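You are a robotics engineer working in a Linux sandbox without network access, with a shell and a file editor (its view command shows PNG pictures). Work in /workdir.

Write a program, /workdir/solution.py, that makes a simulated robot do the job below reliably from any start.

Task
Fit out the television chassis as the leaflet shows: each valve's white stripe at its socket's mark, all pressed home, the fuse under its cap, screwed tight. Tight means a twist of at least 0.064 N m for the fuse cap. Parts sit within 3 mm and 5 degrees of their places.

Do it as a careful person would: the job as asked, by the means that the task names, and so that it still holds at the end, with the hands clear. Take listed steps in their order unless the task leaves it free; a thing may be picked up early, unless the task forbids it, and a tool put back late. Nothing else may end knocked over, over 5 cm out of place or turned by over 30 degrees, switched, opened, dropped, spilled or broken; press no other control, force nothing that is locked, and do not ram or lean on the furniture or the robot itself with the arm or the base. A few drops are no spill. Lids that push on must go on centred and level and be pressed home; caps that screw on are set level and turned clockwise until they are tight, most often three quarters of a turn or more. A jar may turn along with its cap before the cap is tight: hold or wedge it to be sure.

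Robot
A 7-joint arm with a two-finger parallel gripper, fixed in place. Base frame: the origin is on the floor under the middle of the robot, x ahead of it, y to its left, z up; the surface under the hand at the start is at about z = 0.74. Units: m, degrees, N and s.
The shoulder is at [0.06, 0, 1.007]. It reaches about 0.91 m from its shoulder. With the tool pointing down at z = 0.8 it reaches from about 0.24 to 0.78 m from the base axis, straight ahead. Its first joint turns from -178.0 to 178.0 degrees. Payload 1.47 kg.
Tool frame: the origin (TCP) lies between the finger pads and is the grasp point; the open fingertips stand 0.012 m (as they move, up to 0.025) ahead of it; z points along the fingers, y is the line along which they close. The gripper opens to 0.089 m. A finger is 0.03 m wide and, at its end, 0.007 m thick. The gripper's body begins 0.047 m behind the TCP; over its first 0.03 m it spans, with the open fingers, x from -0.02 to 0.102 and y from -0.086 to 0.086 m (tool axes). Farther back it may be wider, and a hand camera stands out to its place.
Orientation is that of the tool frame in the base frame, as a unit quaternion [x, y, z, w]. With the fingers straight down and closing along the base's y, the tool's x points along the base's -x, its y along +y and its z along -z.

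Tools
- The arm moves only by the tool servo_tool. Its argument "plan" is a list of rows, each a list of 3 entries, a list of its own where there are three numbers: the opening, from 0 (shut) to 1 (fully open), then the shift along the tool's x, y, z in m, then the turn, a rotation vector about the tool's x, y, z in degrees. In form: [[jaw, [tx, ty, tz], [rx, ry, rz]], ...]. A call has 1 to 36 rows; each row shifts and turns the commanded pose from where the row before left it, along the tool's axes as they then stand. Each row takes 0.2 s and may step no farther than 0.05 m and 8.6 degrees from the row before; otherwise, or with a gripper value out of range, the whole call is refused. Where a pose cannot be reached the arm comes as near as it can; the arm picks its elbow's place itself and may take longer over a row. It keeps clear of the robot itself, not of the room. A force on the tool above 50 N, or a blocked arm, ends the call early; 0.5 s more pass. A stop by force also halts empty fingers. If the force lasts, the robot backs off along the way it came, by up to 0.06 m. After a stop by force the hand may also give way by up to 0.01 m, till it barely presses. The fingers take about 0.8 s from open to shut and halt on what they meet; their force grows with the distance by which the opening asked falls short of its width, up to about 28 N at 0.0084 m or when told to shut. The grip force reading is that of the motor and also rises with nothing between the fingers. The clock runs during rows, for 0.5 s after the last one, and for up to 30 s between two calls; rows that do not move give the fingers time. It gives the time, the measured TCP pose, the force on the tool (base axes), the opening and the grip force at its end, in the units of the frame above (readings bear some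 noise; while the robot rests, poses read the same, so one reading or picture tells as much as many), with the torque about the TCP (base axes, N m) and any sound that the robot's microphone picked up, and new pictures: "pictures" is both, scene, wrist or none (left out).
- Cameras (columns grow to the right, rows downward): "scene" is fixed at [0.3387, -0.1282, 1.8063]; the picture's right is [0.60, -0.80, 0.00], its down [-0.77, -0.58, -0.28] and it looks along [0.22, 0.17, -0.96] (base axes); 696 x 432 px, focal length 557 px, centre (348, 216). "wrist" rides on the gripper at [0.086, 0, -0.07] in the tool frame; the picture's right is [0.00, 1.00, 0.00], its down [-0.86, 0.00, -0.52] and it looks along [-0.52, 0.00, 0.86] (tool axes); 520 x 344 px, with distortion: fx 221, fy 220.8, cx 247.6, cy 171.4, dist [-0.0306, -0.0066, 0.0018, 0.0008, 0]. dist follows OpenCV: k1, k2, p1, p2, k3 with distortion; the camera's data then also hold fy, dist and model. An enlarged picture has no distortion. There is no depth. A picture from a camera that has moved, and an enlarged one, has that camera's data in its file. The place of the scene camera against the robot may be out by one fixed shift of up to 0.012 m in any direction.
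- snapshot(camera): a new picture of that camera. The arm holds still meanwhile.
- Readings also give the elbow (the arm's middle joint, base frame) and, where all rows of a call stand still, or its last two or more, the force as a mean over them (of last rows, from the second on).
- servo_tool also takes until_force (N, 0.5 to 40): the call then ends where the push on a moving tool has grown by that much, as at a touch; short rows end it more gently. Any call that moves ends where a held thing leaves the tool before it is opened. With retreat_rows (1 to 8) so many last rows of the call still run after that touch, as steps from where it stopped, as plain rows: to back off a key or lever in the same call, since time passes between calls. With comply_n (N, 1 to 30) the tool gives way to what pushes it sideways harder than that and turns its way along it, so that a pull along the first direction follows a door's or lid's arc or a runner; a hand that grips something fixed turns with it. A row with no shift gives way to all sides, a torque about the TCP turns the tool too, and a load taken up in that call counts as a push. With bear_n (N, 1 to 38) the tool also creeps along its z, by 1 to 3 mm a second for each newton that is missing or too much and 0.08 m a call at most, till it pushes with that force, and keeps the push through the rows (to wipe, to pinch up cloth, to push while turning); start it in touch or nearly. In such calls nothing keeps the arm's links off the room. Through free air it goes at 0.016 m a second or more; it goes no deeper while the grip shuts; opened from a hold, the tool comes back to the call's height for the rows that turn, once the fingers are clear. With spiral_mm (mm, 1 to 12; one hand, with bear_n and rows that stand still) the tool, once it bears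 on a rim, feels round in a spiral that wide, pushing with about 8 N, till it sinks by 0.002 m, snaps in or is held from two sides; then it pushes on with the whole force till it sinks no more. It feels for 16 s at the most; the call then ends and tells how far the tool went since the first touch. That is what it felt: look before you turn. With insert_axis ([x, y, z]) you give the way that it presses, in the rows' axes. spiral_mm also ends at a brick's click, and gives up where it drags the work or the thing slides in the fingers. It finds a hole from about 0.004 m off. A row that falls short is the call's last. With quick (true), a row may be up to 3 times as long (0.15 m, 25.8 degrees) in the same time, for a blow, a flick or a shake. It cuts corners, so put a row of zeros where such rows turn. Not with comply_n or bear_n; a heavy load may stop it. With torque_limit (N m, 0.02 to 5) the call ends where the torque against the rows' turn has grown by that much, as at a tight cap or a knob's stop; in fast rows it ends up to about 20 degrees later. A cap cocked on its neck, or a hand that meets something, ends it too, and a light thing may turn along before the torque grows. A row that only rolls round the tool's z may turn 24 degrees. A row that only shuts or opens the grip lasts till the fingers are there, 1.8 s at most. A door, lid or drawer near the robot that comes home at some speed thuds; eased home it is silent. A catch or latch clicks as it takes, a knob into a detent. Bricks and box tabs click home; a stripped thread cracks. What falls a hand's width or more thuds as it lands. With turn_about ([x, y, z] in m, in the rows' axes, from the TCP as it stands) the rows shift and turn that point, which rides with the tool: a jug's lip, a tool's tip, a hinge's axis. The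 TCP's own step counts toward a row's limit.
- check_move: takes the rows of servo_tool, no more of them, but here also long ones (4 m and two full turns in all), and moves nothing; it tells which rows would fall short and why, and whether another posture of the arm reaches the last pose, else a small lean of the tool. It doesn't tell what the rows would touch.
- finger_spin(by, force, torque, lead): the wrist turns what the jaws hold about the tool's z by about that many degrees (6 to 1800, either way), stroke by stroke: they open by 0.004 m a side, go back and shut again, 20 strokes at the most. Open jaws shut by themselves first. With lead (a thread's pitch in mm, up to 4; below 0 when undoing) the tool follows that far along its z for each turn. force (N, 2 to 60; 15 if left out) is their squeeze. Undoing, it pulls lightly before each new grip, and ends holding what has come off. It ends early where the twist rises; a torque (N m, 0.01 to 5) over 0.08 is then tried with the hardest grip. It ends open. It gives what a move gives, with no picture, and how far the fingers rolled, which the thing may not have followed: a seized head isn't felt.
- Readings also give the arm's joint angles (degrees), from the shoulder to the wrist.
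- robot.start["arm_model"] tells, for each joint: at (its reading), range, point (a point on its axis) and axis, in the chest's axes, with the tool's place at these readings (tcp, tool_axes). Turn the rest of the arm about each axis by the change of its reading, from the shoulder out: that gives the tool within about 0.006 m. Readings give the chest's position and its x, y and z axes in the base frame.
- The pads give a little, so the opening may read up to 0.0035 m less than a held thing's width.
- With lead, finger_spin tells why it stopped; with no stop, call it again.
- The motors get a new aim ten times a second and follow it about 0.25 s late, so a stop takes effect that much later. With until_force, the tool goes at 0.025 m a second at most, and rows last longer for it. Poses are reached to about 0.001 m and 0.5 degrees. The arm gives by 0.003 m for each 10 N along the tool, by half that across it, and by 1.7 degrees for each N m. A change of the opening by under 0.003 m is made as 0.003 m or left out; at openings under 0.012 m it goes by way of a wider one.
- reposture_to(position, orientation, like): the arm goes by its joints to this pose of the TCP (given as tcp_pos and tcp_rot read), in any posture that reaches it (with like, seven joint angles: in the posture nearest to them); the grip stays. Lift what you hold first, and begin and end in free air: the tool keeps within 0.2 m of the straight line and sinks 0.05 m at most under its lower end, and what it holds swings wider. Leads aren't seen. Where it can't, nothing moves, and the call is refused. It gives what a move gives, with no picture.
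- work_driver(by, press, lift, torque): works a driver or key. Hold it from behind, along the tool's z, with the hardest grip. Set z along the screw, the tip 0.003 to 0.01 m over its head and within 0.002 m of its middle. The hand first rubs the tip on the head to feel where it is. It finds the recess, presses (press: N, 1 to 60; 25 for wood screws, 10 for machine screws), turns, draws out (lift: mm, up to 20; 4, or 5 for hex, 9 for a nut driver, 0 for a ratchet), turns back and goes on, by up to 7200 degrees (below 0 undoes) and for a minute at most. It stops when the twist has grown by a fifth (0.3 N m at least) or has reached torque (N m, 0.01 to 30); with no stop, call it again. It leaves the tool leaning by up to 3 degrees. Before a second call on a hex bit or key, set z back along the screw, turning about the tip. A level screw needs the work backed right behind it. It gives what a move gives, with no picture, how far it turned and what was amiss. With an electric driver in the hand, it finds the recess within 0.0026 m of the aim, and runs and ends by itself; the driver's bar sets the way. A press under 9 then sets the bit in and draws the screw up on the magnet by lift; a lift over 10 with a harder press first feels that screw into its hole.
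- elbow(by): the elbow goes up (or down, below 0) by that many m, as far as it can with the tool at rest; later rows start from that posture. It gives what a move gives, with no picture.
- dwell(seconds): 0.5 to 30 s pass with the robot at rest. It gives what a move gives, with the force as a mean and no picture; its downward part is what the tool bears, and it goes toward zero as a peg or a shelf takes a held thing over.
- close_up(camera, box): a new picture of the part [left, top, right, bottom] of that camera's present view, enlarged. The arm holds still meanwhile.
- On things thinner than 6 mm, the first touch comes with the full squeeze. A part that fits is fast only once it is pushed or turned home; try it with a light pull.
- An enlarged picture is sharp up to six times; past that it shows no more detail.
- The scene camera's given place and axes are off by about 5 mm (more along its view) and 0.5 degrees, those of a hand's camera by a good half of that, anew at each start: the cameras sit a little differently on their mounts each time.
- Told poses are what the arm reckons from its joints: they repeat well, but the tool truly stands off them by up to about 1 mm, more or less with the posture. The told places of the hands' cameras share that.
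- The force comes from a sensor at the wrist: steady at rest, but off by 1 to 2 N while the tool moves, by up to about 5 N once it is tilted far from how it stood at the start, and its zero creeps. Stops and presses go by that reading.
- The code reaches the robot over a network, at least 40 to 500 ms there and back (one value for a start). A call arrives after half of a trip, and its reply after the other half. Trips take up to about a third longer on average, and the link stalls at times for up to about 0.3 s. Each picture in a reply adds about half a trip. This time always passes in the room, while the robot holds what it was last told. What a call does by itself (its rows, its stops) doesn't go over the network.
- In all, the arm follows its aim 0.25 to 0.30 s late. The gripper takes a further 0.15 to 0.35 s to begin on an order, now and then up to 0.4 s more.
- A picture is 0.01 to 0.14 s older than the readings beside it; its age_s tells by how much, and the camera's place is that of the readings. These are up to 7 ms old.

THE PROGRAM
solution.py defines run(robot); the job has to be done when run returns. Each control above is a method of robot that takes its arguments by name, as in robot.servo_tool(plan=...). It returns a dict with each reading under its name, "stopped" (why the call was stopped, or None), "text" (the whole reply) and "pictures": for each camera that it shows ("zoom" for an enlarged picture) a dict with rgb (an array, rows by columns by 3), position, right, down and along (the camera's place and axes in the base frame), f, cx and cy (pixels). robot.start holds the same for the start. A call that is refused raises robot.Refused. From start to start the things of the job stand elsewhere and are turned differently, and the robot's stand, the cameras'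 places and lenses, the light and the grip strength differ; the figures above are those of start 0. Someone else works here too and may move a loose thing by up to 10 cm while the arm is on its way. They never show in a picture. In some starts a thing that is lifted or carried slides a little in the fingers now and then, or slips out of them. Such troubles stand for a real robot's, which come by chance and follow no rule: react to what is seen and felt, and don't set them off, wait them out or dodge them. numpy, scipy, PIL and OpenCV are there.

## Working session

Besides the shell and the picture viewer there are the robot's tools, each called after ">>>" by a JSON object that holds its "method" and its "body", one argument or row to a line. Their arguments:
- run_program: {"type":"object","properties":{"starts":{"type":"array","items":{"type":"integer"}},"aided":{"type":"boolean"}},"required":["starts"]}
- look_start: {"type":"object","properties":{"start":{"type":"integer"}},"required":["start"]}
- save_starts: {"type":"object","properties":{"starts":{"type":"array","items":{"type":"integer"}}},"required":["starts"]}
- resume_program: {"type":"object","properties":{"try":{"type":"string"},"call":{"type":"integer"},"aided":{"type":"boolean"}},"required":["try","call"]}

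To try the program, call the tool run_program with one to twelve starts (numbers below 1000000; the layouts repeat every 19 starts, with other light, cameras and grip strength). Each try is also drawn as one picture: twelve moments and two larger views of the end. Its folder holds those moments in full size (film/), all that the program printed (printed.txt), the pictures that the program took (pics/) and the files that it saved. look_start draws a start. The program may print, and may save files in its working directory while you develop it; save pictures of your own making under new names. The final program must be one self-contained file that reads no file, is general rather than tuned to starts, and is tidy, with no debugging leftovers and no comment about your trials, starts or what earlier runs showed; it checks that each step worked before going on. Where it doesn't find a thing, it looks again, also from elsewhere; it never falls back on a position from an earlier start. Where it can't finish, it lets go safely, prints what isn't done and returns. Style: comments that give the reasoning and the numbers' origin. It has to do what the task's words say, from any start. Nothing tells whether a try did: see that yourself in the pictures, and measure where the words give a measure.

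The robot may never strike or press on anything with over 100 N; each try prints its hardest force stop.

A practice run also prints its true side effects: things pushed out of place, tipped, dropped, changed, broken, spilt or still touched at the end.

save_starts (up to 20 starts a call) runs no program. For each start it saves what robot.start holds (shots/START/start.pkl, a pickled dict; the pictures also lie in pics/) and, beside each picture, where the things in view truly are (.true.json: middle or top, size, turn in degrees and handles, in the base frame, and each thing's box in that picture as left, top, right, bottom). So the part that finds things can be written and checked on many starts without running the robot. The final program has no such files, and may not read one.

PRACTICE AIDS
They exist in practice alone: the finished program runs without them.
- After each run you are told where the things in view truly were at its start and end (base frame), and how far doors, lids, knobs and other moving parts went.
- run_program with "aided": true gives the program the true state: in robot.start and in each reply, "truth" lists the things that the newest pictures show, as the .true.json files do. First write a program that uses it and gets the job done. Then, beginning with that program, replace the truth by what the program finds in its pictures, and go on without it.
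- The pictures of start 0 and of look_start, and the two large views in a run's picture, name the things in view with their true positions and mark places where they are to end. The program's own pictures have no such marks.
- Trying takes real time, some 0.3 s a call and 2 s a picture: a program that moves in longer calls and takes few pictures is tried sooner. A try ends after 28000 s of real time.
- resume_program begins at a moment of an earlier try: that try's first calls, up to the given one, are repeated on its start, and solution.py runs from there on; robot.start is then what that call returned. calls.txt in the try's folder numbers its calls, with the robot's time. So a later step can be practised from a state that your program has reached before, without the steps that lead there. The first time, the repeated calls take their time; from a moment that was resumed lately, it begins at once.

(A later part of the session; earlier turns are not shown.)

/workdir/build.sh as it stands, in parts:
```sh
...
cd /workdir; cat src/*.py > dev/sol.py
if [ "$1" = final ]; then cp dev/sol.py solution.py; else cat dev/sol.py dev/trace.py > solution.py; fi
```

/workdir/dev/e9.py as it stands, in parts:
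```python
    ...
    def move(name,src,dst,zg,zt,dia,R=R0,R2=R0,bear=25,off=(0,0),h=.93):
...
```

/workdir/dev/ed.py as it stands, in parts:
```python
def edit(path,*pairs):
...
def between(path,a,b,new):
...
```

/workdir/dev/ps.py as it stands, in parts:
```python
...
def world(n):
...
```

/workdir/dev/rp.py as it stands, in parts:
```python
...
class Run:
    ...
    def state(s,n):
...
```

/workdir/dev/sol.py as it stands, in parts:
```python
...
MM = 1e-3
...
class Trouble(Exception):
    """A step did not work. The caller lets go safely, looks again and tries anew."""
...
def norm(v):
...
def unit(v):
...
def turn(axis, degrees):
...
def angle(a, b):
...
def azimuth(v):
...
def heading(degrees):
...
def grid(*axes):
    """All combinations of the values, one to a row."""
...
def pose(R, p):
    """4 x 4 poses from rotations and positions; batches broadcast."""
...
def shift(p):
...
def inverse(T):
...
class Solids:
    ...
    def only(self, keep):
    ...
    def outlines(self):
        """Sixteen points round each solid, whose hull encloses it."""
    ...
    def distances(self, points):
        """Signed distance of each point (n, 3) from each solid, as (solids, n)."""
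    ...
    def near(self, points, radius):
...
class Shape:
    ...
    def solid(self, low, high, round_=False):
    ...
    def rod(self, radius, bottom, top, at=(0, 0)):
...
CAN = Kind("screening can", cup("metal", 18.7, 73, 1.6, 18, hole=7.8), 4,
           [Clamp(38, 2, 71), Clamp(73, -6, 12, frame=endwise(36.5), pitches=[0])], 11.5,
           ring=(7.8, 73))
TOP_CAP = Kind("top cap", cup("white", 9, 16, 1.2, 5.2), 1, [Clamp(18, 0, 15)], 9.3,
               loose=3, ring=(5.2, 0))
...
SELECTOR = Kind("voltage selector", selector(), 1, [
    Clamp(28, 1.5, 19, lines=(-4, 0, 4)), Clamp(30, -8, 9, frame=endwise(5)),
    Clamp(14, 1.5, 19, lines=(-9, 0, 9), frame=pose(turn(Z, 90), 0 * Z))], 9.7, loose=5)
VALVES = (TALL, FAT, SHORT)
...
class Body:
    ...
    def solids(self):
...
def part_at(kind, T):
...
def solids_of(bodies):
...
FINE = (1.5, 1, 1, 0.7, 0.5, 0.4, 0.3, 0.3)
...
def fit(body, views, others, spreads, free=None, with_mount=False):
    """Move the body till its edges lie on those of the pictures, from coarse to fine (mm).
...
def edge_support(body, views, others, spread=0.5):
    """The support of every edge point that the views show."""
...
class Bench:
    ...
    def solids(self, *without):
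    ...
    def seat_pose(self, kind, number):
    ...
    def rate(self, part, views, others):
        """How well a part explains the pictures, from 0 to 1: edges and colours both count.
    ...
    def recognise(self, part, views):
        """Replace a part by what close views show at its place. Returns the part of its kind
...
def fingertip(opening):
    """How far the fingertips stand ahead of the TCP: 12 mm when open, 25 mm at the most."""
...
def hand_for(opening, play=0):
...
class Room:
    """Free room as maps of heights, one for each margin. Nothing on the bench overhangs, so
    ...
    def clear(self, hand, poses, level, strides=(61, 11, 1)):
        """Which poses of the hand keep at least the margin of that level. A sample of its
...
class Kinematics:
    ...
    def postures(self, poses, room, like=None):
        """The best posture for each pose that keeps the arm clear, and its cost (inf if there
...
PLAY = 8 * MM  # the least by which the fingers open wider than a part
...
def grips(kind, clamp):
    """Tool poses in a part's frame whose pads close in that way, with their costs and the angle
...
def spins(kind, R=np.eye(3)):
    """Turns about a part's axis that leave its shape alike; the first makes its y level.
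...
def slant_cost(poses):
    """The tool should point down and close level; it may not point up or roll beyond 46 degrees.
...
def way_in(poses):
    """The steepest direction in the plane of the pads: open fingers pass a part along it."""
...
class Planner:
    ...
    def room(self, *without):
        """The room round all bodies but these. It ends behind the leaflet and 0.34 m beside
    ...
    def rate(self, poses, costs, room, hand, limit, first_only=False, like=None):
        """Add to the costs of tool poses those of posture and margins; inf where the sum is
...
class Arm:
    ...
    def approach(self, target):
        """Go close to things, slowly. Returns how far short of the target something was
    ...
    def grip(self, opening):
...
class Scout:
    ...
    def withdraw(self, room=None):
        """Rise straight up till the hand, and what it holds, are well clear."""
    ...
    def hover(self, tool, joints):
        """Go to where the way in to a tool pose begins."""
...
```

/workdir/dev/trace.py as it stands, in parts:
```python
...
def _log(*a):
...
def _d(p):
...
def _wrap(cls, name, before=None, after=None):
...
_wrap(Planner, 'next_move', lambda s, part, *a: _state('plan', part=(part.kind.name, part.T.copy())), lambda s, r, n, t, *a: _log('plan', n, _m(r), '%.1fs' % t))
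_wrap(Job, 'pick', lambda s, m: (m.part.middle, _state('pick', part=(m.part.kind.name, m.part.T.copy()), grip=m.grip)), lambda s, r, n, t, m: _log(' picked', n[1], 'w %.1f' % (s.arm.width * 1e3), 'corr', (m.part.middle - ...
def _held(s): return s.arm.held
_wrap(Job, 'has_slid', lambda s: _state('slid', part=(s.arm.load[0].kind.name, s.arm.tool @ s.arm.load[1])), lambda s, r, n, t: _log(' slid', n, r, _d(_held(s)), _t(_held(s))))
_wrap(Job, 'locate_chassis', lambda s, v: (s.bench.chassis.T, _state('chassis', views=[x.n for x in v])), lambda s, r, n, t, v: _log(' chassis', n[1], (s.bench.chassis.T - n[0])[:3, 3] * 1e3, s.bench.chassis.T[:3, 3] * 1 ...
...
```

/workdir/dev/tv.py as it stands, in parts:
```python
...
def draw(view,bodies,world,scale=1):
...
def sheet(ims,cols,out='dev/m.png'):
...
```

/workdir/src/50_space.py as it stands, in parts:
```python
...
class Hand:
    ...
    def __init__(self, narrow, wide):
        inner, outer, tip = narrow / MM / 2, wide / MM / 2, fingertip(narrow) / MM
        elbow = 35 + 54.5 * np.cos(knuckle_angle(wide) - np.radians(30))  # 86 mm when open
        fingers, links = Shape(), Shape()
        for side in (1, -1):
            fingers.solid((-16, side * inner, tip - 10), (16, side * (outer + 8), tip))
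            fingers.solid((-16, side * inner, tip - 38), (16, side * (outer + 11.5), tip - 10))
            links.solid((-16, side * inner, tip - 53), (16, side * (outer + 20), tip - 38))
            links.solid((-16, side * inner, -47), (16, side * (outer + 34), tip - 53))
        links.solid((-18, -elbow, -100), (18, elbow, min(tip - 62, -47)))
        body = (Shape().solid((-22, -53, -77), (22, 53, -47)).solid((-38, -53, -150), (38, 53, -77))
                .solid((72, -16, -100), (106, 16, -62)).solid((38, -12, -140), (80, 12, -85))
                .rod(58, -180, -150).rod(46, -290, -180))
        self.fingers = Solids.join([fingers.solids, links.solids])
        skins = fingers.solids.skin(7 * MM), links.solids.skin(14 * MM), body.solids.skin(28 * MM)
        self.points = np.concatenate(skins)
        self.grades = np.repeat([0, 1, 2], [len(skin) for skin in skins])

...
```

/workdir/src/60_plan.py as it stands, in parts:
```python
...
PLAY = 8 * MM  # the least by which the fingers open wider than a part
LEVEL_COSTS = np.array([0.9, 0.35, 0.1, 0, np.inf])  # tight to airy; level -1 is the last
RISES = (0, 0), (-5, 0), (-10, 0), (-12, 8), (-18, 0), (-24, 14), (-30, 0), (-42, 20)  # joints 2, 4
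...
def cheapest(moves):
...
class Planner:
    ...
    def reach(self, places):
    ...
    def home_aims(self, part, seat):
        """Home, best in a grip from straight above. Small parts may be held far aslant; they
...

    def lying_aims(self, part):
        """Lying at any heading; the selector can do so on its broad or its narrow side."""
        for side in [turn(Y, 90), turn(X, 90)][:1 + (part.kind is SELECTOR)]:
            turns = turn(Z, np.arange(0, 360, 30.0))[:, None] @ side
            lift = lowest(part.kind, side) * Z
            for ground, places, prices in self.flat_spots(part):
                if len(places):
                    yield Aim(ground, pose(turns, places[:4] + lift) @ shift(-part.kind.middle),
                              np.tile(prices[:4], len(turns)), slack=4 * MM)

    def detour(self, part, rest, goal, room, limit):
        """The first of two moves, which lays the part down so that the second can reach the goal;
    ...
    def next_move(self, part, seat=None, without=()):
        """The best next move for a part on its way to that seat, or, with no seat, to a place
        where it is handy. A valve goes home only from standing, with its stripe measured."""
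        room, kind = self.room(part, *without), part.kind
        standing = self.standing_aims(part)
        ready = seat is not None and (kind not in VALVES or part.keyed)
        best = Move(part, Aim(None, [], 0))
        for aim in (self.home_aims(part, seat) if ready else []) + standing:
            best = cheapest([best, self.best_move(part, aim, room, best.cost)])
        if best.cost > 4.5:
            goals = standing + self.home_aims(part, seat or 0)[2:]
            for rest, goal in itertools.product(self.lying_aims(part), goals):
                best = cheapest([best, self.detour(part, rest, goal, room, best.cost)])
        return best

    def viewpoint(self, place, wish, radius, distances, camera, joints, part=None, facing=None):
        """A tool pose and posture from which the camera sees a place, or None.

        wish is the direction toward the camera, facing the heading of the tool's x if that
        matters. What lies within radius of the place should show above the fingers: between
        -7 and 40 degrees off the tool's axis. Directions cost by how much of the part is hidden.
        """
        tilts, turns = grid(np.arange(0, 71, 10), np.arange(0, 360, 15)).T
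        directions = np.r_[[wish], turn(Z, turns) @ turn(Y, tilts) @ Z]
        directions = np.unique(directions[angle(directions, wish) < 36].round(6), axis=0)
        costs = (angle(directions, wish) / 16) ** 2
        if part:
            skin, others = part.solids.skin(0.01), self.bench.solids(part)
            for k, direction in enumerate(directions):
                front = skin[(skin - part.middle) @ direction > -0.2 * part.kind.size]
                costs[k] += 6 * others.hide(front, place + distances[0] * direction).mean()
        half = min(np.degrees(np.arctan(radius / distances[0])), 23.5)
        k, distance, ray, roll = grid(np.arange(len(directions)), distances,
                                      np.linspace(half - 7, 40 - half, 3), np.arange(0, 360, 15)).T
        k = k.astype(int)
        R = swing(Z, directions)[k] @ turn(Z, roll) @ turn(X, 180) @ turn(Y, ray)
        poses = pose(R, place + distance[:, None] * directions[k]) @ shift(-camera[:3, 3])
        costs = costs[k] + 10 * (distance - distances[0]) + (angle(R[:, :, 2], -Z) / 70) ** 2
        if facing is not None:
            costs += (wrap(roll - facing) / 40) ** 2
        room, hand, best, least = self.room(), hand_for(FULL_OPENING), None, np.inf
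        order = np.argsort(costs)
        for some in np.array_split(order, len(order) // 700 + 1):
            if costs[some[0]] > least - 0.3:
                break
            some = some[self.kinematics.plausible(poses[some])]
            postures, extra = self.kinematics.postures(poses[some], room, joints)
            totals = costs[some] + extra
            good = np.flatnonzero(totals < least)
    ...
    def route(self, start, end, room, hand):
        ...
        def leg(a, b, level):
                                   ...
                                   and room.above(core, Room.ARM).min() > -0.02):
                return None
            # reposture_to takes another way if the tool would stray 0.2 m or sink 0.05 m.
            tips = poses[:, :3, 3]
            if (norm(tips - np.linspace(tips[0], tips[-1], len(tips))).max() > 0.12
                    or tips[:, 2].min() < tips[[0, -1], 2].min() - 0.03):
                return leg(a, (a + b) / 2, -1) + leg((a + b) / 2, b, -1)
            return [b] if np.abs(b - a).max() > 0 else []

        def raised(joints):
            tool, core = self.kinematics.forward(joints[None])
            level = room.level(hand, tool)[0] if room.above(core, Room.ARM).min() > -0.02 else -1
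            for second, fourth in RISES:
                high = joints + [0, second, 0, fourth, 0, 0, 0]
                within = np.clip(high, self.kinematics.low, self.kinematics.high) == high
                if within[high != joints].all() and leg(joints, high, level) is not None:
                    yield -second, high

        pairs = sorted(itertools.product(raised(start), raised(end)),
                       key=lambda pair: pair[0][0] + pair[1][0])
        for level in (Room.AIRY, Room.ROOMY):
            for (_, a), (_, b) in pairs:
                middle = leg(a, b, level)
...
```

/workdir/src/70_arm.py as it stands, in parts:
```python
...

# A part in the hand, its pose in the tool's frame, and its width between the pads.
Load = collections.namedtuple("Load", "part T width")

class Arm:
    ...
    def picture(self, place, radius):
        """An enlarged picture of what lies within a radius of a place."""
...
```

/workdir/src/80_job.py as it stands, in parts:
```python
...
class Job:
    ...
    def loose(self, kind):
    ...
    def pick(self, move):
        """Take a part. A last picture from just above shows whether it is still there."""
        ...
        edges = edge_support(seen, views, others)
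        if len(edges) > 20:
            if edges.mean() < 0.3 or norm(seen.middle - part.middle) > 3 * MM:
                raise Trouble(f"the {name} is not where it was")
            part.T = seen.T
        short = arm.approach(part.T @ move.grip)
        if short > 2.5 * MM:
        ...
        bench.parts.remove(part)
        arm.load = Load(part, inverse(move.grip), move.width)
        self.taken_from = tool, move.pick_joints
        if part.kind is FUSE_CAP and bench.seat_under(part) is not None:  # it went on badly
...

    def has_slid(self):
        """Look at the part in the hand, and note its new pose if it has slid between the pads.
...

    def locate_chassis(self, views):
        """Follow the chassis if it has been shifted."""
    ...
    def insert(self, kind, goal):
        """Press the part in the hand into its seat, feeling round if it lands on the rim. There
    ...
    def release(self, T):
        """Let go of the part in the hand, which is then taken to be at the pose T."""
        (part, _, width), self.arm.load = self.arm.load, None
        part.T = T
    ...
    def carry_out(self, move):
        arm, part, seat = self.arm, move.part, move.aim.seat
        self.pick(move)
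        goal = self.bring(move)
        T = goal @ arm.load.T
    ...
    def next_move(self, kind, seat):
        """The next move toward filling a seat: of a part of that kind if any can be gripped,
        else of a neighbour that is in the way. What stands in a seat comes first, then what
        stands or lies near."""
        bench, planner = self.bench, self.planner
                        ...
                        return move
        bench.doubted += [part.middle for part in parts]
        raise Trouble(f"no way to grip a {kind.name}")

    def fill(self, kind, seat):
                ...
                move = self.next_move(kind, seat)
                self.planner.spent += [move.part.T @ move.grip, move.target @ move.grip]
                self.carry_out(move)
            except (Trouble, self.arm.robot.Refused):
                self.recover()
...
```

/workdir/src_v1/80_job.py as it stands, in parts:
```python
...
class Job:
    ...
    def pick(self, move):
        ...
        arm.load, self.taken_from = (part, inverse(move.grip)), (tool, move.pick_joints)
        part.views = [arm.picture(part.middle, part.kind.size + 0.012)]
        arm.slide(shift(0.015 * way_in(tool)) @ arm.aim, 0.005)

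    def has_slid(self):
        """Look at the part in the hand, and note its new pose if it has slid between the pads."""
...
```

```bash
cd /workdir; cat > /tmp/e4.py <<'EOF'
import sys; sys.path.insert(0,'dev')
from ed import *
edit('50_space.py','''                .rod(58, -180, -150).rod(46, -290, -180))''','''                .solid((-56, -18, -150), (-38, 18, -81)).rod(58, -180, -150).rod(46, -290, -180))''')
edit('70_arm.py','''# A part in the hand, its pose in the tool's frame, and its width between the pads.
Load = collections.namedtuple("Load", "part T width")''','''# A part in the hand, its width between the pads, its pose in the tool's frame, and the same as
# one picture makes it seem, which may be 3 mm off.
Load = collections.namedtuple("Load", "part width T seems")''')
edit('80_job.py',
'''        if len(edges) > 20:
            if edges.mean() < 0.3 or norm(seen.middle - part.middle) > 3 * MM:
                raise Trouble(f"the {name} is not where it was")
            part.T = seen.T
''','''        if len(edges) > 20 and (edges.mean() < 0.4 or norm(seen.middle - part.middle) > 6 * MM):
            raise Trouble(f"the {name} is not where it was")
''',
'''        arm.load = Load(part, inverse(move.grip), move.width)
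''','''        views = [arm.picture(part.middle, part.kind.size + 0.012)]
        seems = self.fit_between_pads(part_at(part.kind, arm.tool @ inverse(move.grip)), views, others)
        arm.load = Load(part, move.width, inverse(move.grip), inverse(arm.tool) @ seems.T)
''',
'''        (part, _, width), self.arm.load = self.arm.load, None''','''        (part, width, *_), self.arm.load = self.arm.load, None''')
between('80_job.py','    def has_slid(self):','    def locate_chassis','''    def fit_between_pads(self, part, views, others):
        x, y, z = self.arm.tool[:3, :3].T
        free = [np.r_[x, 0 * x], np.r_[z, 0 * z], np.r_[0 * y, y]]
        return fit(part_at(part.kind, part.T), views, others, FINE, free)

    def has_slid(self):
        """Look at the part in the hand, and note its new pose if it has slid between the pads.
        One picture tells little depth, so only two lines are tried: the way its weight pulls
        now, and the way it did when it was lifted."""
        def support(part):
            return edge_support(part, views, nothing).mean()

        arm, load, nothing = self.arm, self.arm.load, solids_of([])
        kind, axes, lifted = load.part.kind, arm.tool[:3, :3], self.taken_from[0]
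        before = part_at(kind, arm.tool @ load.seems)
        views = [arm.picture(before.middle, kind.size + 0.012)]
        if len(edge_support(before, views, nothing)) < 20:
            return False
        now = max((fit(part_at(kind, shift(-slide * MM * up) @ before.T), views, nothing, FINE,
                       [np.r_[up, 0 * up]]) for slide in (0, 3, 6, 9)
                   for up in (way_in(arm.tool), axes @ (way_in(lifted) @ lifted[:3, :3]))), key=support)
        if support(self.fit_between_pads(now, views, nothing)) < 0.3:
            raise Trouble(f"the {kind.name} has swung round in the fingers")
        if support(now) < support(before) + 0.15 or norm(now.middle - before.middle) < 2 * MM:
            return False
        slide = shift((now.middle - before.middle) @ axes)
        arm.load = load._replace(T=slide @ load.T, seems=slide @ load.seems)
        return True

''')
edit('dev/trace.py',"""part=(s.arm.load[0].kind.name, s.arm.tool @ s.arm.load[1]))""","""part=(s.arm.load[0].kind.name, s.arm.tool @ s.arm.load.T), seems=s.arm.load.seems)""")
EOF
python3 /tmp/e4.py; ./build.sh; cat dev/mklay.py dev/pp.sh; sed -n 1,60p dev/ps.py
```

```text
import sys; sys.path.insert(0,'dev')
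from rp import *
import pickle
out={}
def pack(b,start):
    return dict(fix={k:getattr(b,k).T.copy() for k in ('chassis','table','mat','rack','block','leaflet')},bare=b.bare,parts=[(p.kind.name,p.T.copy()) for p in b.parts],start={k:v for k,v in start.items() if k!='pictures'})
for run in '016_1 016_5 016_6 016_7 016_12 018_23 018_10 018_35 018_36 018_18 018_33'.split():
    R=Run(run); n=[i for i,s in enumerate(R.S) if s['tag'] in('plan','end')][0]; b,_=R.state(n)
    out[int(run.split('_')[1])%19]=pack(b,R.start); print(run,len(b.parts))
import t21,gt
for run in gt.RUNS:
    n=int(run.split('start')[1])
    if n%19 in out: continue
    b=t21.world(run); out[n%19]=pack(b,pickle.load(open(f'shots/{n}/start.pkl','rb'))); print(run,len(b.parts))
pickle.dump(out,open('dev/layouts.pkl','wb')); print(sorted(out))
#!/bin/sh
export OMP_NUM_THREADS=1 OPENBLAS_NUM_THREADS=1
s=$1; shift
timeout 560 python $s 0 1 2 3 4 5 6 7 $@ > /tmp/a.txt 2>&1 &
timeout 560 python $s 8 9 10 12 14 16 17 18 $@ > /tmp/b.txt 2>&1; wait; cat /tmp/a.txt /tmp/b.txt
import sys; sys.path.insert(0,'dev')
from rp import *
L=pickle.load(open('dev/layouts.pkl','rb'))
def world(n):
    d=L[n]; b=Bench(); b.bare=d['bare']; s=d['start']
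    for k,sh in dict(chassis=CHASSIS,table=TABLE,mat=MAT,rack=RACK,block=BLOCK,leaflet=LEAFLET).items(): setattr(b,k,Body(sh,d['fix'][k].copy()))
    b.parts=[part_at(KN[k],T.copy()) for k,T in d['parts']]
    return b,Planner(b,Kinematics(s,pose(Rotation.from_quat(s['tcp_rot']).as_matrix(),s['tcp_pos'])))
def show(b,m,t,tag=''):
    p=m.part; a=p.T@m.grip; c=m.target@m.grip; G={id(b.table):'table',id(b.rack):'rack',id(b.chassis):'chassis'}
    print(' %s %-10s (%d,%d|%3d) -> %-7s %-4s t%3d (%d,%d) cost %.2f w%d pitch %3d tilt %2d/%2d roll %2d'%(tag,p.kind.name.split()[-1 if p.kind in(CAN,SELECTOR) else 0]+'cap'*(p.kind is FUSE_CAP),*p.middle[:2]*1e3,angle(p.axis,Z),G[id(m.aim.ground)],m.aim.seat,angle(m.target[:3,2],Z),*m.target[:2,3]*1e3,m.cost,m.width*1e3,angle(m.grip[:3,2],-Z),angle(a[:3,2],-Z),angle(c[:3,2],-Z),abs(90-angle(a[:3,1],Z))),m.pick_joints[3:6].astype(int),m.place_joints[3:6].astype(int),'%.0fs'%t,flush=True)
def simulate(b,P,v=0,only=None):
    moves=0
    for kind in ORDER:
        for seat in range(kind.count):
            for i in range(6):
                ps=sorted([p for p in b.parts if p.kind is kind and p.seat is None],key=lambda p:P.reach(p.middle)-p.axis[2])
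                if not ps: break
                if only and kind not in only: ps[0].T=b.seat_pose(kind,seat); ps[0].seat=seat; break
                for p in ps:
                    p.keyed=p.axis[2]>.999; t=time.time(); m=P.next_move(p,seat)
                    if m.cost<np.inf: break
                    print('  NONE',D(p),'r %.3f'%P.reach(p.middle),'%.0fs'%(time.time()-t),flush=True)
                else:
                    p.T=b.seat_pose(kind,seat); p.seat=seat; break
                if v or m.cost>4.5 or time.time()-t>8 or kind is SELECTOR or i>1: show(b,m,time.time()-t)
                moves+=1; p.T=m.target; p.seat=m.aim.seat
                if p.seat is not None: p.T=b.seat_pose(kind,seat); break
    return moves
if __name__=='__main__':
    for n in [int(a) for a in sys.argv[1:] if a.isdigit()]:
        b,P=world(n); print('layout',n,flush=True); t=time.time(); only=[k for k in KINDS if any(a==k.name.replace(' ','_') for a in sys.argv)]
        print('  moves',simulate(b,P,'v' in sys.argv,only),'%.0fs'%(time.time()-t))
```

```bash
cd /workdir; cat > dev/mklay2.py <<'EOF'
import sys; sys.path.insert(0,'dev')
from rp import *
out=pickle.load(open('dev/layouts.pkl','rb'))
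def pack(b,start):
    return dict(fix={k:getattr(b,k).T.copy() for k in ('chassis','table','mat','rack','block','leaflet')},bare=b.bare,parts=[(p.kind.name,p.T.copy()) for p in b.parts],start={k:v for k,v in start.items() if k!='pictures'})
for run in sys.argv[1:]:
    R=Run(run); n=[i for i,s in enumerate(R.S) if s['tag'] in('plan','end')][0]; b,_=R.state(n)
    out[int(run.split('_')[1])%19]=pack(b,R.start); print(run,len(b.parts))
pickle.dump(out,open('dev/layouts.pkl','wb')); print(sorted(out))
EOF
python3 dev/mklay2.py 019_3 019_10 019_11 019_13 019_15; sed -i 's/0 1 2 3 4 5 6 7 \$@/0 1 2 3 4 5 6 7 8 $@/; s/8 9 10 12 14 16 17 18/9 10 11 12 13 14 15 16 17 18/' dev/pp.sh; dev/pp.sh dev/ps.py | cut -c1-130 | grep -v selector | head -70; echo; cat /tmp/a.txt /tmp/b.txt | grep selector | cut -c1-130 | head -24
```

```text
019_3 17
019_10 17
019_11 17
019_13 17
019_15 17
[0, 1, 2, 3, 4, 5, 6, 7, 8, 9, 10, 11, 12, 13, 14, 15, 16, 17, 18]
layout 0
  fat        (668,468| 92) -> table   None t 89 (343,206) cost 5.22 w38 pitch  89 tilt 20/ 0 roll 19 [ 52 -17  48] [145   0  28] 3
  fat        (496,380|  0) -> chassis 0    t  0 (632,85) cost 0.59 w38 pitch   0 tilt  0/ 0 roll  0 [100   0  50] [98  0 54] 0s
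  top        (741,-185| 85) -> chassis 0    t  0 (632,85) cost 6.44 w18 pitch  89 tilt  6/89 roll  4 [55  6 59] [118 -99  85] 11s
  can        (331,-331|  0) -> chassis 2    t  0 (564,67) cost 0.88 w38 pitch   0 tilt  0/ 0 roll  0 [137   0  34] [117   0  46] 0
  can        (361,298|  0) -> chassis 3    t  0 (564,135) cost 0.88 w38 pitch   0 tilt  0/ 0 roll  0 [138   0  33] [114   0  47] 0
  moves 29 37s
layout 1
  fat        (664,461| 87) -> table   None t 89 (312,295) cost 5.50 w38 pitch 104 tilt 17/14 roll  0 [ 50 -14  52] [150  16   7] 2
  fat        (559,309|  0) -> chassis 0    t  0 (632,84) cost 0.59 w38 pitch   0 tilt  0/ 0 roll  0 [97  0 51] [98  0 54] 0s
  fusecap    (469,-320| 91) -> rack    None t  0 (527,389) cost 4.93 w22 pitch  75 tilt 16/75 roll  0 [103  15  54] [ 70 -66  92] 
  moves 23 31s
layout 2
  fat        (756,229| 90) -> table   None t 89 (312,285) cost 5.17 w38 pitch  89 tilt 10/ 0 roll  9 [57 -5 52] [140   0  30] 3s
  fat        (495,279|  0) -> chassis 0    t  0 (632,-15) cost 0.62 w38 pitch   0 tilt  0/ 0 roll  0 [116   0  44] [100   0  54] 0
  short      (573,331| 89) -> table   None t 89 (320,299) cost 5.29 w28 pitch  89 tilt 15/ 0 roll 14 [ 79 -14  62] [139   0  29] 4
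  short      (559,279|  0) -> chassis 2    t  0 (564,-33) cost 0.54 w28 pitch   0 tilt  0/ 0 roll  0 [102   0  46] [118   0  45] 0
  can        (703,-170| 91) -> table   None t 89 (312,-280) cost 4.59 w38 pitch  89 tilt 10/ 0 roll  9 [54 -7 72] [141   0  29] 5s
  can        (361,-282|  0) -> chassis 3    t  0 (564,34) cost 0.88 w38 pitch   0 tilt  0/ 0 roll  0 [140   0  33] [118   0  46] 0
  moves 26 28s
layout 3
  fat        (747,405| 90) -> table   None t 89 (312,296) cost 6.55 w8 pitch  89 tilt 20/ 0 roll 20 [ 56 -15  43] [149   0  27] 3s
  fat        (495,380|  0) -> chassis 0    t  0 (632,85) cost 0.59 w38 pitch   0 tilt  0/ 0 roll  0 [100   0  50] [98  0 54] 0s
  NONE top cap(762.4,-193.8,747.9|t180 a-178 r0.00) r 0.729 27s
  short      (473,465| 83) -> rack    None t  0 (495,310) cost 4.71 w28 pitch  45 tilt 42/45 roll 19 [124 -30 -24] [ 81 -34  83] 2
  short      (527,435| 89) -> table   None t 89 (320,310) cost 5.23 w28 pitch  89 tilt 14/ 0 roll 14 [57 -9 76] [137   0  30] 4s
  short      (495,380|  0) -> chassis 3    t  0 (564,135) cost 0.54 w28 pitch   0 tilt  0/ 0 roll  0 [101   0  46] [114   0  46] 0
  can        (361,-301|  0) -> chassis 2    t  0 (564,67) cost 0.88 w38 pitch   0 tilt  0/ 0 roll  0 [137   0  33] [117   0  46] 0
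  moves 28 56s
layout 4
  fat        (649,459| 94) -> table   None t 89 (350,296) cost 4.99 w38 pitch 104 tilt 11/14 roll  4 [53 -3 51] [140  31  28] 2s
  fat        (560,310|  0) -> chassis 0    t  0 (632,86) cost 0.59 w38 pitch   0 tilt  0/ 0 roll  0 [97  0 51] [98  0 54] 0s
  can        (704,105| 90) -> table   None t 89 (313,297) cost 6.33 w38 pitch  90 tilt 25/14 roll 24 [ 63 -26  67] [130  22  39] 5
  can        (361,299|  0) -> chassis 2    t  0 (564,68) cost 0.88 w38 pitch   0 tilt  0/ 0 roll  0 [138   0  33] [117   0  46] 0s
  can        (714,-50| 91) -> table   None t 89 (330,-282) cost 4.82 w38 pitch  90 tilt 15/ 0 roll 14 [54 11 75] [137   0  30] 4s
  can        (331,-330|  0) -> chassis 3    t  0 (564,136) cost 0.87 w38 pitch   0 tilt  0/ 0 roll  0 [138   0  32] [115   0  45] 
  moves 27 32s
layout 5
  fat        (687,527| 90) -> table   None t 89 (313,296) cost 6.40 w38 pitch  89 tilt 25/ 0 roll 24 [44  8 40] [134   0  31] 3s
  fat        (496,380|  0) -> chassis 0    t  0 (632,85) cost 0.59 w38 pitch   0 tilt  0/ 0 roll  0 [100   0  50] [98  0 54] 0s
  short      (544,429| 92) -> rack    None t  0 (495,310) cost 5.11 w28 pitch  75 tilt 30/75 roll 24 [ 56 -27  78] [ 49 -50 114] 4
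  can        (701,57| 91) -> table   None t 89 (313,296) cost 4.55 w38 pitch  89 tilt 10/ 0 roll  9 [59 -2 73] [140   0  29] 4s
  can        (361,298|  0) -> chassis 2    t  0 (564,67) cost 0.88 w38 pitch   0 tilt  0/ 0 roll  0 [138   0  33] [117   0  46] 0s
  fusecap    (484,-316| 88) -> table   None t  0 (361,-301) cost 4.73 w22 pitch  67 tilt 21/67 roll  0 [97 19 59] [ 55 -19 120] 8s
  moves 28 36s
layout 6
  fat        (652,473| 88) -> table   None t 89 (299,316) cost 5.17 w38 pitch 104 tilt 16/14 roll  0 [53  2 45] [143 -31  28] 2s
  fat        (495,380|  0) -> chassis 0    t  0 (632,85) cost 0.59 w38 pitch   0 tilt  0/ 0 roll  0 [100   0  50] [98  0 54] 0s
  short      (520,428| 94) -> table   None t 89 (320,309) cost 5.85 w28 pitch  89 tilt 15/ 0 roll 14 [ 67 -12  70] [137   0  30] 4
  short      (495,380|  0) -> chassis 3    t  0 (564,135) cost 0.54 w28 pitch   0 tilt  0/ 0 roll  0 [101   0  46] [114   0  46] 0
  can        (331,-331|  0) -> chassis 1    t  0 (564,0) cost 0.88 w38 pitch   0 tilt  0/ 0 roll  0 [137   0  33] [118   0  45] 0s
  can        (704,-8| 90) -> table   None t 89 (330,-319) cost 5.08 w38 pitch 104 tilt 17/14 roll  9 [ 85 -22  44] [138  30  29] 3
  can        (331,-331|  0) -> chassis 2    t  0 (564,67) cost 0.88 w38 pitch   0 tilt  0/ 0 roll  0 [137   0  33] [117   0  46] 0
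  can        (331,-331|  0) -> chassis 3    t  0 (564,135) cost 0.88 w38 pitch   0 tilt  0/ 0 roll  0 [137   0  33] [114   0  47] 
  moves 30 38s
layout 7
  fat        (676,435| 91) -> table   None t 89 (343,-269) cost 5.87 w8 pitch  89 tilt  5/ 0 roll  4 [52  5 64] [148   0  27] 3s
  fat        (559,379|  0) -> chassis 0    t  0 (632,85) cost 0.59 w38 pitch   0 tilt  0/ 0 roll  0 [85  0 56] [98  0 54] 0s
  top        (745,-232| 90) -> rack    None t 89 (527,307) cost 8.11 w18 pitch  97 tilt  7/ 7 roll  0 [53  4 57] [103  -8  50] 20s
  top        (527,299| 89) -> chassis 0    t  0 (632,85) cost 5.47 w18 pitch  82 tilt  7/82 roll  0 [113  10  36] [ 58 -64 113] 7s
  can        (331,-331|  0) -> chassis 0    t  0 (565,-66) cost 0.88 w38 pitch   0 tilt  0/ 0 roll  0 [137   0  33] [117   0  46] 
  fusecap    (489,-310| 89) -> rack    None t  0 (527,389) cost 4.92 w22 pitch  75 tilt 14/75 roll  0 [100  13  54] [ 70 -66  92] 
  moves 29 55s
layout 8
  tall       (649,349| 97) -> rack    None t  0 (496,210) cost 5.65 w29 pitch  75 tilt 26/75 roll 14 [ 63 -29  65] [117 -74  80] 4
  short      (501,358| 77) -> table   None t 89 (351,299) cost 6.34 w8 pitch  89 tilt 12/ 0 roll  0 [ 90 -13  55] [143   0  28] 4s
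  short      (560,279|  0) -> chassis 1    t  0 (564,-100) cost 0.52 w28 pitch   0 tilt  0/ 0 roll  0 [103   0  46] [117   0  45] 
  short      (412,151| 94) -> table   None t 89 (351,299) cost 5.01 w28 pitch  89 tilt  6/ 0 roll  4 [148 -15  24] [135   0  30] 4
  short      (560,279|  0) -> chassis 2    t  0 (564,-32) cost 0.54 w28 pitch   0 tilt  0/ 0 roll  0 [102   0  46] [118   0  45] 0
  moves 26 26s

  selector   (724,-303| 88) -> table   None t 89 (359,-297) cost 8.41 w30 pitch  90 tilt 34/37 roll  1 [ 61 -41  55] [135  57  45]
  selector   (361,-301| 89) -> chassis 0    t  0 (500,135) cost 3.87 w14 pitch  59 tilt 30/60 roll  0 [102   5  73] [ 95 -41  91] 
  selector   (450,-121| 99) -> rack    None t 89 (532,389) cost 8.91 w30 pitch  90 tilt 10/22 roll  9 [145 -24  25] [ 67 -15  77] 
  selector   (527,389| 89) -> chassis 0    t  0 (500,134) cost 5.52 w28 pitch  22 tilt 67/22 roll  0 [103  73 -60] [149 -39   8] 2
  selector   (564,-382| 90) -> chassis 0    t  0 (500,34) cost 7.45 w28 pitch  45 tilt 45/45 roll  1 [ 91 -58  55] [ 148 -166   13
  selector   (725,-277| 90) -> rack    None t 89 (532,390) cost 8.48 w28 pitch  82 tilt  7/ 7 roll  0 [57  4 55] [99 -7 40] 6s
  selector   (527,390| 89) -> chassis 0    t  0 (500,135) cost 5.53 w28 pitch  22 tilt 67/22 roll  0 [103  73 -60] [149 -40   8] 2
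  selector   (695,-303| 92) -> rack    None t 89 (532,390) cost 9.12 w30 pitch  90 tilt 10/30 roll  2 [ 49 -11  66] [107  50  31] 
  selector   (527,390| 89) -> chassis 0    t  0 (500,135) cost 5.52 w28 pitch  22 tilt 67/22 roll  0 [103  73 -60] [149 -40   8] 2
  selector   (738,-270| 96) -> rack    None t 89 (533,390) cost 8.90 w28 pitch 104 tilt  8/14 roll  1 [48  2 57] [76  9 69] 5s
  selector   (528,390| 89) -> chassis 0    t  0 (500,135) cost 5.53 w28 pitch  22 tilt 67/22 roll  0 [103  73 -60] [149 -40   8] 2
  selector   (488,-297|103) -> rack    None t 89 (532,390) cost 8.34 w28 pitch  82 tilt 21/ 7 roll  1 [98 17 60] [100  -7  39] 8s
  selector   (527,390| 89) -> chassis 0    t  0 (500,135) cost 5.53 w28 pitch  22 tilt 67/22 roll  0 [103  73 -60] [149 -40   8] 2
  selector   (580,-256| 91) -> chassis 0    t  0 (500,135) cost 7.22 w28 pitch  37 tilt 54/37 roll  0 [107 -85 -49] [155  52 -27] 
  selector   (686,-409| 89) -> rack    None t 89 (530,285) cost 10.58 w28 pitch  59 tilt 29/30 roll  0 [ 37 -32  66] [102 -35  56]
  selector   (528,289| 89) -> chassis 0    t  0 (500,35) cost 5.57 w28 pitch  15 tilt 74/14 roll  0 [ 76 -59  96] [114   1  61] 2s
  selector   (630,-212| 89) -> rack    None t 89 (582,441) cost 7.48 w30 pitch  90 tilt  5/ 7 roll  0 [87 -4 54] [68  8 58] 6s
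  selector   (577,439| 89) -> chassis 0    t  0 (550,184) cost 4.98 w28 pitch  22 tilt 67/22 roll  0 [113  19 -56] [136 -35  13] 1
  selector   (588,-291| 90) -> rack    None t 89 (532,286) cost 8.20 w28 pitch  90 tilt  0/ 0 roll  0 [94  0 46] [108   0  42] 3s
  selector   (529,290| 89) -> chassis 0    t  0 (502,35) cost 5.56 w28 pitch  15 tilt 74/15 roll  0 [ 76 -59  96] [113   1  61] 2s
  selector   (662,-200| 90) -> rack    None t 89 (533,389) cost 7.97 w28 pitch  90 tilt  0/ 0 roll  0 [83  0 51] [93  0 48] 7s
  selector   (528,389| 89) -> chassis 0    t  0 (501,134) cost 5.54 w28 pitch  22 tilt 67/22 roll  0 [103  72 -60] [149 -40   8] 2
  selector   (461,-148| 90) -> chassis 0    t  0 (501,135) cost 6.20 w28 pitch  22 tilt 68/22 roll  0 [144  97  66] [149 -39   8] 
  NONE voltage selector(690.1,-309.5,749.5|t61 a49 r0.00) r 0.702 5s
```

```bash
cd /workdir; cat /tmp/a.txt /tmp/b.txt | grep 'NONE\|layout' | tr '\n' ' ' | sed 's/layout/\nlayout/g' | grep NONE; grep -h 'plan.*top cap' runs/019_start3/log.txt | cut -c21-240;  grep -h 'plan.*selector' runs/019_start13/log.txt | cut -c21-240; tail -22 /tmp/b.txt | grep selector | cut -c1-130
```

```text
layout 3   NONE top cap(762.4,-193.8,747.9|t180 a-178 r0.00) r 0.729 27s 
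layout 13   NONE voltage selector(690.1,-309.5,749.5|t61 a49 r0.00) r 0.702 5s 
layout 14   NONE fuse(681.7,-147.3,761.9|t25 a156 r0.00) r 0.639 5s 
plan s67 top cap(762.5,-193.9,747.9|t180 a92 r0.70) -> table None t90 [ 387.2 -248.2  748.9] w18 cost 11.03 pitch 165 tilt 15/75 roll 0 [-19  62   0  55  16  57 104] [ -66   47    0  105   50   91 -158] 30.6s
plan s72 top cap(397.9,-249.0,748.8|t90 a74 r0.80) -> chassis 0 t0 [632.   85.8 873.8] w18 cost 6.01 pitch 82 tilt 7/83 roll 0 [-33  11   0 141 -16  25 -91] [ 33  63   0  58 -64 113 129] 11.9s
plan s171 voltage selector(690.2,-311.3,749.1|t65 a50 r0.77) -> table None t90 [ 326.7 -331.6  747.4] w28 cost 9.28 pitch 82 tilt 18/7 roll 1 [-32  57   0  64  21  56 -93] [-48  14   0 132  -9  37 -41] 5.6s
plan s176 voltage selector(332.4,-331.7,747.4|t90 a-0 r0.73) -> chassis 0 t0 [499.9 135.5 796.4] w28 cost 5.44 pitch 23 tilt 68/23 roll 0 [-31  59   0  75 -30 106 157] [  14    1    0  149  -40    8 -126] 1.7s
  selector   (590,-327| 91) -> chassis None t 89 (494,3) cost 9.51 w30 pitch  90 tilt  1/ 0 roll  1 [91  0 45] [137   0  36] 9s
  selector   (491,7| 89) -> chassis 0    t  0 (501,84) cost 6.11 w28 pitch  22 tilt 67/22 roll  0 [138 -80  69] [153 -33   5] 3s
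  selector   (628,-303| 90) -> rack    None t 89 (533,391) cost 8.26 w30 pitch  90 tilt 15/ 0 roll  0 [58 12 73] [91  0 49] 8s
  selector   (528,391| 89) -> chassis 0    t  0 (501,136) cost 5.53 w28 pitch  22 tilt 67/22 roll  0 [102  73 -60] [149 -40   8] 2
  selector   (610,-222| 91) -> chassis 0    t  0 (550,135) cost 6.01 w28 pitch  29 tilt 61/30 roll  0 [130 -24 -59] [138 -76   5] 
```

```bash
cd /workdir; cat > /tmp/t.py <<'EOF'
import sys; sys.path.insert(0,'dev')
from ps import *
b,P=world(13)
for p in b.parts:
    if p.kind in (*VALVES,CAN,TOP_CAP):
        s=sum(q.kind is p.kind and q.seat is not None for q in b.parts); p.seat=s; p.T=b.seat_pose(p.kind,s)
p=[q for q in b.parts if q.kind is SELECTOR][0]; print(p.T[:3,:3], p.middle, b.block.middle, b.block.T[:2,0], b.mat.middle); room=P.room(p)
for clamp in p.kind.clamps:
    table,costs,pitch=grips(p.kind,clamp); poses=p.T@(spins(p.kind)[:,None]@table)
    j,c=P.rate(poses,costs+slant_cost(poses),room,hand_for(clamp.width,PLAY),np.inf)
    print(clamp.width,np.isfinite(c).sum(),c.min(),np.unique(np.broadcast_to(pitch,c.shape)[np.isfinite(c)]))
EOF
python3 /tmp/t.py; grep -h 'recognise.*selector' runs/019_start13/log.txt | cut -c21-200; python3 - <<'EOF'
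import sys; sys.path.insert(0,'/workdir/dev')
import os; os.chdir('/workdir')
from rp import *
R=Run('019_13'); b,p=R.state(170); vs=R.views(); p=b.recognise(p,vs)
sheet([cv2.resize(draw(v,[p],[]),(420,280)) for v in vs],3)
EOF
```

```text
[[ 0.33 -0.75  0.57]
 [ 0.36  0.66  0.66]
 [-0.87 -0.02  0.49]] [ 0.69 -0.31  0.75] [ 0.66 -0.26  0.76] [1. 0.] [0.59 0.08 0.75]
0.028 0 inf []
0.03 0 inf []
0.014 0 inf []
 recognise s1 3 voltage selector(695.7,-302.4,750.4|t69 a-130 r0.51) => voltage selector(690.0,-309.7,749.3|t62 a49 r0.74) T[-0.  -0.3 -0.3] t63 y139.0
 recognise s2 3 voltage selector(690.0,-309.7,749.3|t62 a49 r0.74) => voltage selector(690.1,-309.5,749.5|t61 a49 r0.76) T[-0.1 -0.5 -0.5] t63 y139.0
 recognise s170 3 voltage selector(690.1,-309.5,749.5|t61 a49 r0.76) => voltage selector(690.2,-311.3,749.1|t65 a50 r0.77) T[-0.2  0.3 -1.1] t66 y139.0
 recognise s175 3 voltage selector(331.7,-331.6,747.4|t90 a-0 r0.77) => voltage selector(332.4,-331.7,747.4|t90 a-0 r0.73) T[ 0.6 -0.3 -0.4] t90 y90.0
```

View /workdir/dev/m.png

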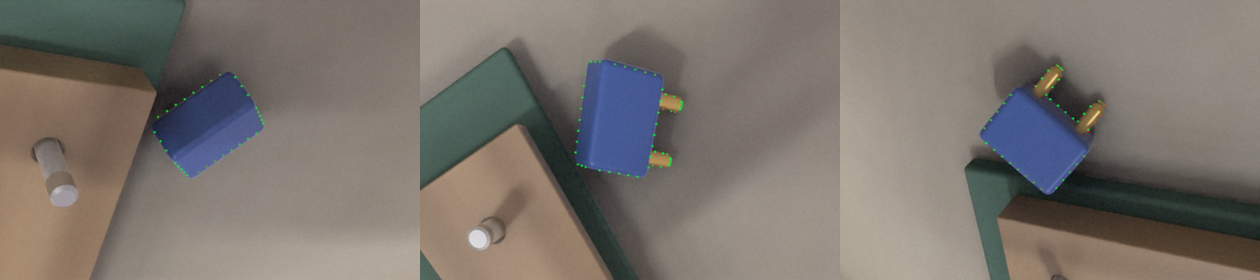

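```bash
cd /workdir; cat > /tmp/e5.py <<'EOF'
import sys; sys.path.insert(0,'dev')
from ed import *
edit('60_plan.py',
'''    def lying_aims(self, part):''','''    def lying_aims(self, part, slack):''',
'''np.tile(prices[:4], len(turns)), slack=4 * MM)''','''np.tile(prices[:4], len(turns)), slack=slack)''',
'''        if best.cost > 4.5:
            goals = standing + self.home_aims(part, seat or 0)[2:]
            for rest, goal in itertools.product(self.lying_aims(part), goals):
                best = cheapest([best, self.detour(part, rest, goal, room, best.cost)])
        return best
''','''        goals = standing + self.home_aims(part, seat or 0)[2:]
        # Only if nothing else will do is a small part let go as much as 12 mm above the ground.
        for slack, bar in [(4 * MM, 4.5), (12 * MM, 100)][:1 + kind.small]:
            if best.cost > bar:
                for rest, goal in itertools.product(self.lying_aims(part, slack), goals):
                    best = cheapest([best, self.detour(part, rest, goal, room, best.cost)])
        return best

    def shove(self, part):
        """For a part that cannot be gripped where it is: the tool pose and posture from which the
        shut fingertips can push it into freer room, and the way they then go; or None."""
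        others, skin = self.bench.solids(part), part.solids.skin(5 * MM)
        walls = others.only(others.outlines()[..., 2].max(1) > skin[:, 2].min() + 3 * MM)
        way, spin, tilt, height = grid(
            np.arange(0, 360, 15), np.arange(0, 360, 90), (0, 15, 30, 45),
            np.arange(skin[:, 2].min() + 3 * MM, skin[:, 2].max() - 3 * MM, 3 * MM)[:8]).T
        ahead = heading(way)
        ends = part.middle + SHOVE * ahead
        costs = (40 * np.maximum(0.06 - walls.distances(ends).min(0), 0) + (tilt / 45) ** 2
                 + 20 * np.abs(self.reach(ends) - 0.45) + 60 * (height - height.min()))
        for direction in np.unique(way):
            swept = np.concatenate([skin + share * SHOVE * heading(direction) for share in (0.3, 0.6, 1)])
            costs[way == direction] += np.inf if walls.distances(swept).min() < -MM else 0
        R = (turn(heading(azimuth(part.middle - self.kinematics.shoulder) - 90), tilt)
             @ turn(Z, way + spin) @ turn(X, 180))
        run_up = (ahead @ (part.middle - skin).T).max(1) + 0.022
        tips = (part.middle - run_up[:, None] * ahead) * [1, 1, 0] + height[:, None] * Z
        starts, hand = pose(R, tips) @ shift(-fingertip(0) * Z), hand_for(0)
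        joints, costs = self.rate(starts, costs, self.room(), hand, np.inf)
        room = self.room(part)
        for k in np.argsort(costs)[:np.isfinite(costs).sum()]:
            stroke = (SHOVE + 0.012) * ahead[k]
            path = shift(np.linspace(0, 1, 12)[:, None] * stroke) @ starts[k]
            if (room.clear(hand, path, Room.TIGHT).all()
                    and np.abs(self.kinematics.postures(path, room, joints[k])[0] - joints[k]).max() < 25):
                return starts[k], joints[k], stroke
        return None
''',
'''LEVEL_COSTS =''','''SHOVE = 35 * MM  # how far a part is pushed to get it clear of its neighbours
LEVEL_COSTS =''')
edit('80_job.py',
'''        """The next move toward filling a seat: of a part of that kind if any can be gripped,
        else of a neighbour that is in the way. What stands in a seat comes first, then what
        stands or lies near."""''','''        """The next move toward filling a seat: of a part of that kind if any can be gripped,
        else of a neighbour that is in the way, else None. What stands in a seat comes first,
        then what stands or lies near."""''',
'''        bench.doubted += [part.middle for part in parts]
        raise Trouble(f"no way to grip a {kind.name}")
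''','''        return None

    def shove(self, kind):
        """Push a part of that kind a little way, so that it may then be gripped."""
        arm = self.arm
        for part in self.loose(kind):
            plan = self.planner.shove(part)
            if plan:
                start, joints, stroke = plan
                self.planner.spent.append(start)
                self.scout.withdraw()
                arm.grip(0)
                self.scout.hover(start, joints)
                if arm.approach(start):
                    arm.slide(shift(MM * Z) @ arm.tool)
                self.bench.doubted.append(part.middle)
                arm.slide(shift(stroke) @ arm.aim, until_force=5)
                part.T = shift(SHOVE * unit(stroke)) @ part.T
                return arm.slide(shift(-5 * MM * unit(stroke)) @ arm.aim)
        self.bench.doubted += [part.middle for part in self.loose(kind)]
''',
'''                self.planner.spent += [move.part.T @ move.grip, move.target @ move.grip]
                self.carry_out(move)
''','''                if move:
                    self.carry_out(move)
                else:
                    self.shove(kind)
''',
'''        arm, part, seat = self.arm, move.part, move.aim.seat
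        self.pick(move)''','''        arm, part, seat = self.arm, move.part, move.aim.seat
        self.planner.spent += [part.T @ move.grip, move.target @ move.grip]
        self.pick(move)''')
edit('dev/trace.py','''_wrap(Job, 'pick',''','''_wrap(Planner, 'shove', after=lambda s, r, n, t, p: _log('shove', _d(p), r and (r[0][:3, 3] * 1e3, angle(r[0][:3, 2], -Z), r[1], r[2] * 1e3)))
_wrap(Job, 'pick',''')
edit('dev/ps.py','''                else:
                    p.T=b.seat_pose(kind,seat); p.seat=seat; break
''','''                else:
                    t=time.time(); s=P.shove(p); print('  shove',s and (s[0][:3,3]*1e3,angle(s[0][:3,2],-Z),s[2]*1e3),'%.0fs'%(time.time()-t))
                    if s: p.T=shift(SHOVE*unit(s[2]))@p.T; continue
                    p.T=b.seat_pose(kind,seat); p.seat=seat; break
''')
EOF
python3 /tmp/e5.py; ./build.sh; (python3 dev/ps.py 3 v top_cap > /tmp/a.txt & python3 dev/ps.py 13 v voltage_selector > /tmp/b.txt; wait); cat /tmp/a.txt /tmp/b.txt | cut -c1-150; cat dev/ps2.py
```

```text
layout 3
  top        (762,-193|180) -> chassis None t 89 (486,65) cost 10.11 w18 pitch 135 tilt 45/45 roll  0 [67 56 54] [137 -63  52] 50s
  top        (490,58| 89) -> chassis 0    t  0 (632,85) cost 5.97 w18 pitch  82 tilt  7/82 roll  0 [131  10  41] [ 58 -64 113] 10s
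  moves 2 60s
layout 13
  NONE voltage selector(690.1,-309.5,749.5|t61 a49 r0.00) r 0.702 9s
  shove (array([ 726.48, -295.44,  779.2 ]), np.float64(14.99999999999997), array([-45.4 , -12.16,   0.  ])) 0s
  selector   (656,-318| 60) -> chassis 0    t  0 (500,135) cost 5.33 w28 pitch  37 tilt 23/37 roll  0 [ 51 -22  74] [154  56 -26] 1s
  moves 1 11s
# random disturbances: a part is moved by up to 10 cm to a free place / dropped lying anywhere
from ps import *
rng=np.random.default_rng(int(sys.argv[1])); t0=time.time(); bad=0; n=0
while time.time()-t0<float(sys.argv[2]):
    lay=rng.choice(list(L)); b,P=world(lay); kind=ORDER[rng.integers(len(ORDER))]
    for k in ORDER[:ORDER.index(kind)]:
        for s,p in enumerate([p for p in b.parts if p.kind is k]): p.T=b.seat_pose(k,s); p.seat=s
    ps=[p for p in b.parts if p.kind is kind]
    if not ps: continue
    for s,p in enumerate(ps[1:]): p.T=b.seat_pose(kind,s); p.seat=s
    part=ps[0]; seat=kind.count-1; drop=rng.random()<.5
    for _ in range(100):
        if drop:
            R=turn(Z,rng.uniform(0,360))@turn(Y,90); xy=part.middle+(b.seat_pose(kind,seat)[:3,3]-part.middle)*rng.random()+rng.normal(0,.04,3)
        else:
            R=turn(Z,rng.uniform(-40,40))@part.T[:3,:3]; xy=part.middle+heading(rng.uniform(0,360))*rng.uniform(.03,.1)
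            if abs(R[2,2])<.9: R=turn(Z,azimuth(R[:,2]))@turn(Y,90)
            else: R=turn(Y,180*(R[2,2]<0))
        g=solids_of([b.mat,b.rack,b.block,b.chassis]).only([0,1,2,3]).top(xy[None],b.table.T[2,3])[0]
        q=part_at(kind,pose(R,[*xy[:2],g+lowest(kind,R)])@shift(-kind.middle))
        gap=b.solids(part).distances(q.solids.skin(.005)).min()
        if gap>-.0005 and P.reach(q.middle)<.88: break
    else: continue
    part.T=q.T; n+=1; log=[]
    for i in range(5):
        part.keyed=part.axis[2]>.999; t=time.time(); m=P.next_move(part,seat)
        if m.cost==np.inf:
            bad+=1; print('NONE lay',lay,'drop' if drop else 'moved',i,D(part),'r %.3f'%P.reach(part.middle),'near %.0f'%(1e3*b.solids(part,b.table,b.mat).distances(part.solids.skin(.005)+.002*Z).min()),flush=True); break
        if kind is FUSE and drop: show(b,m,time.time()-t)
        part.T=m.target
        if m.aim.seat is not None: break
    else: print('LOOP',lay,D(q))
print(n,'cases',bad,'bad')
```

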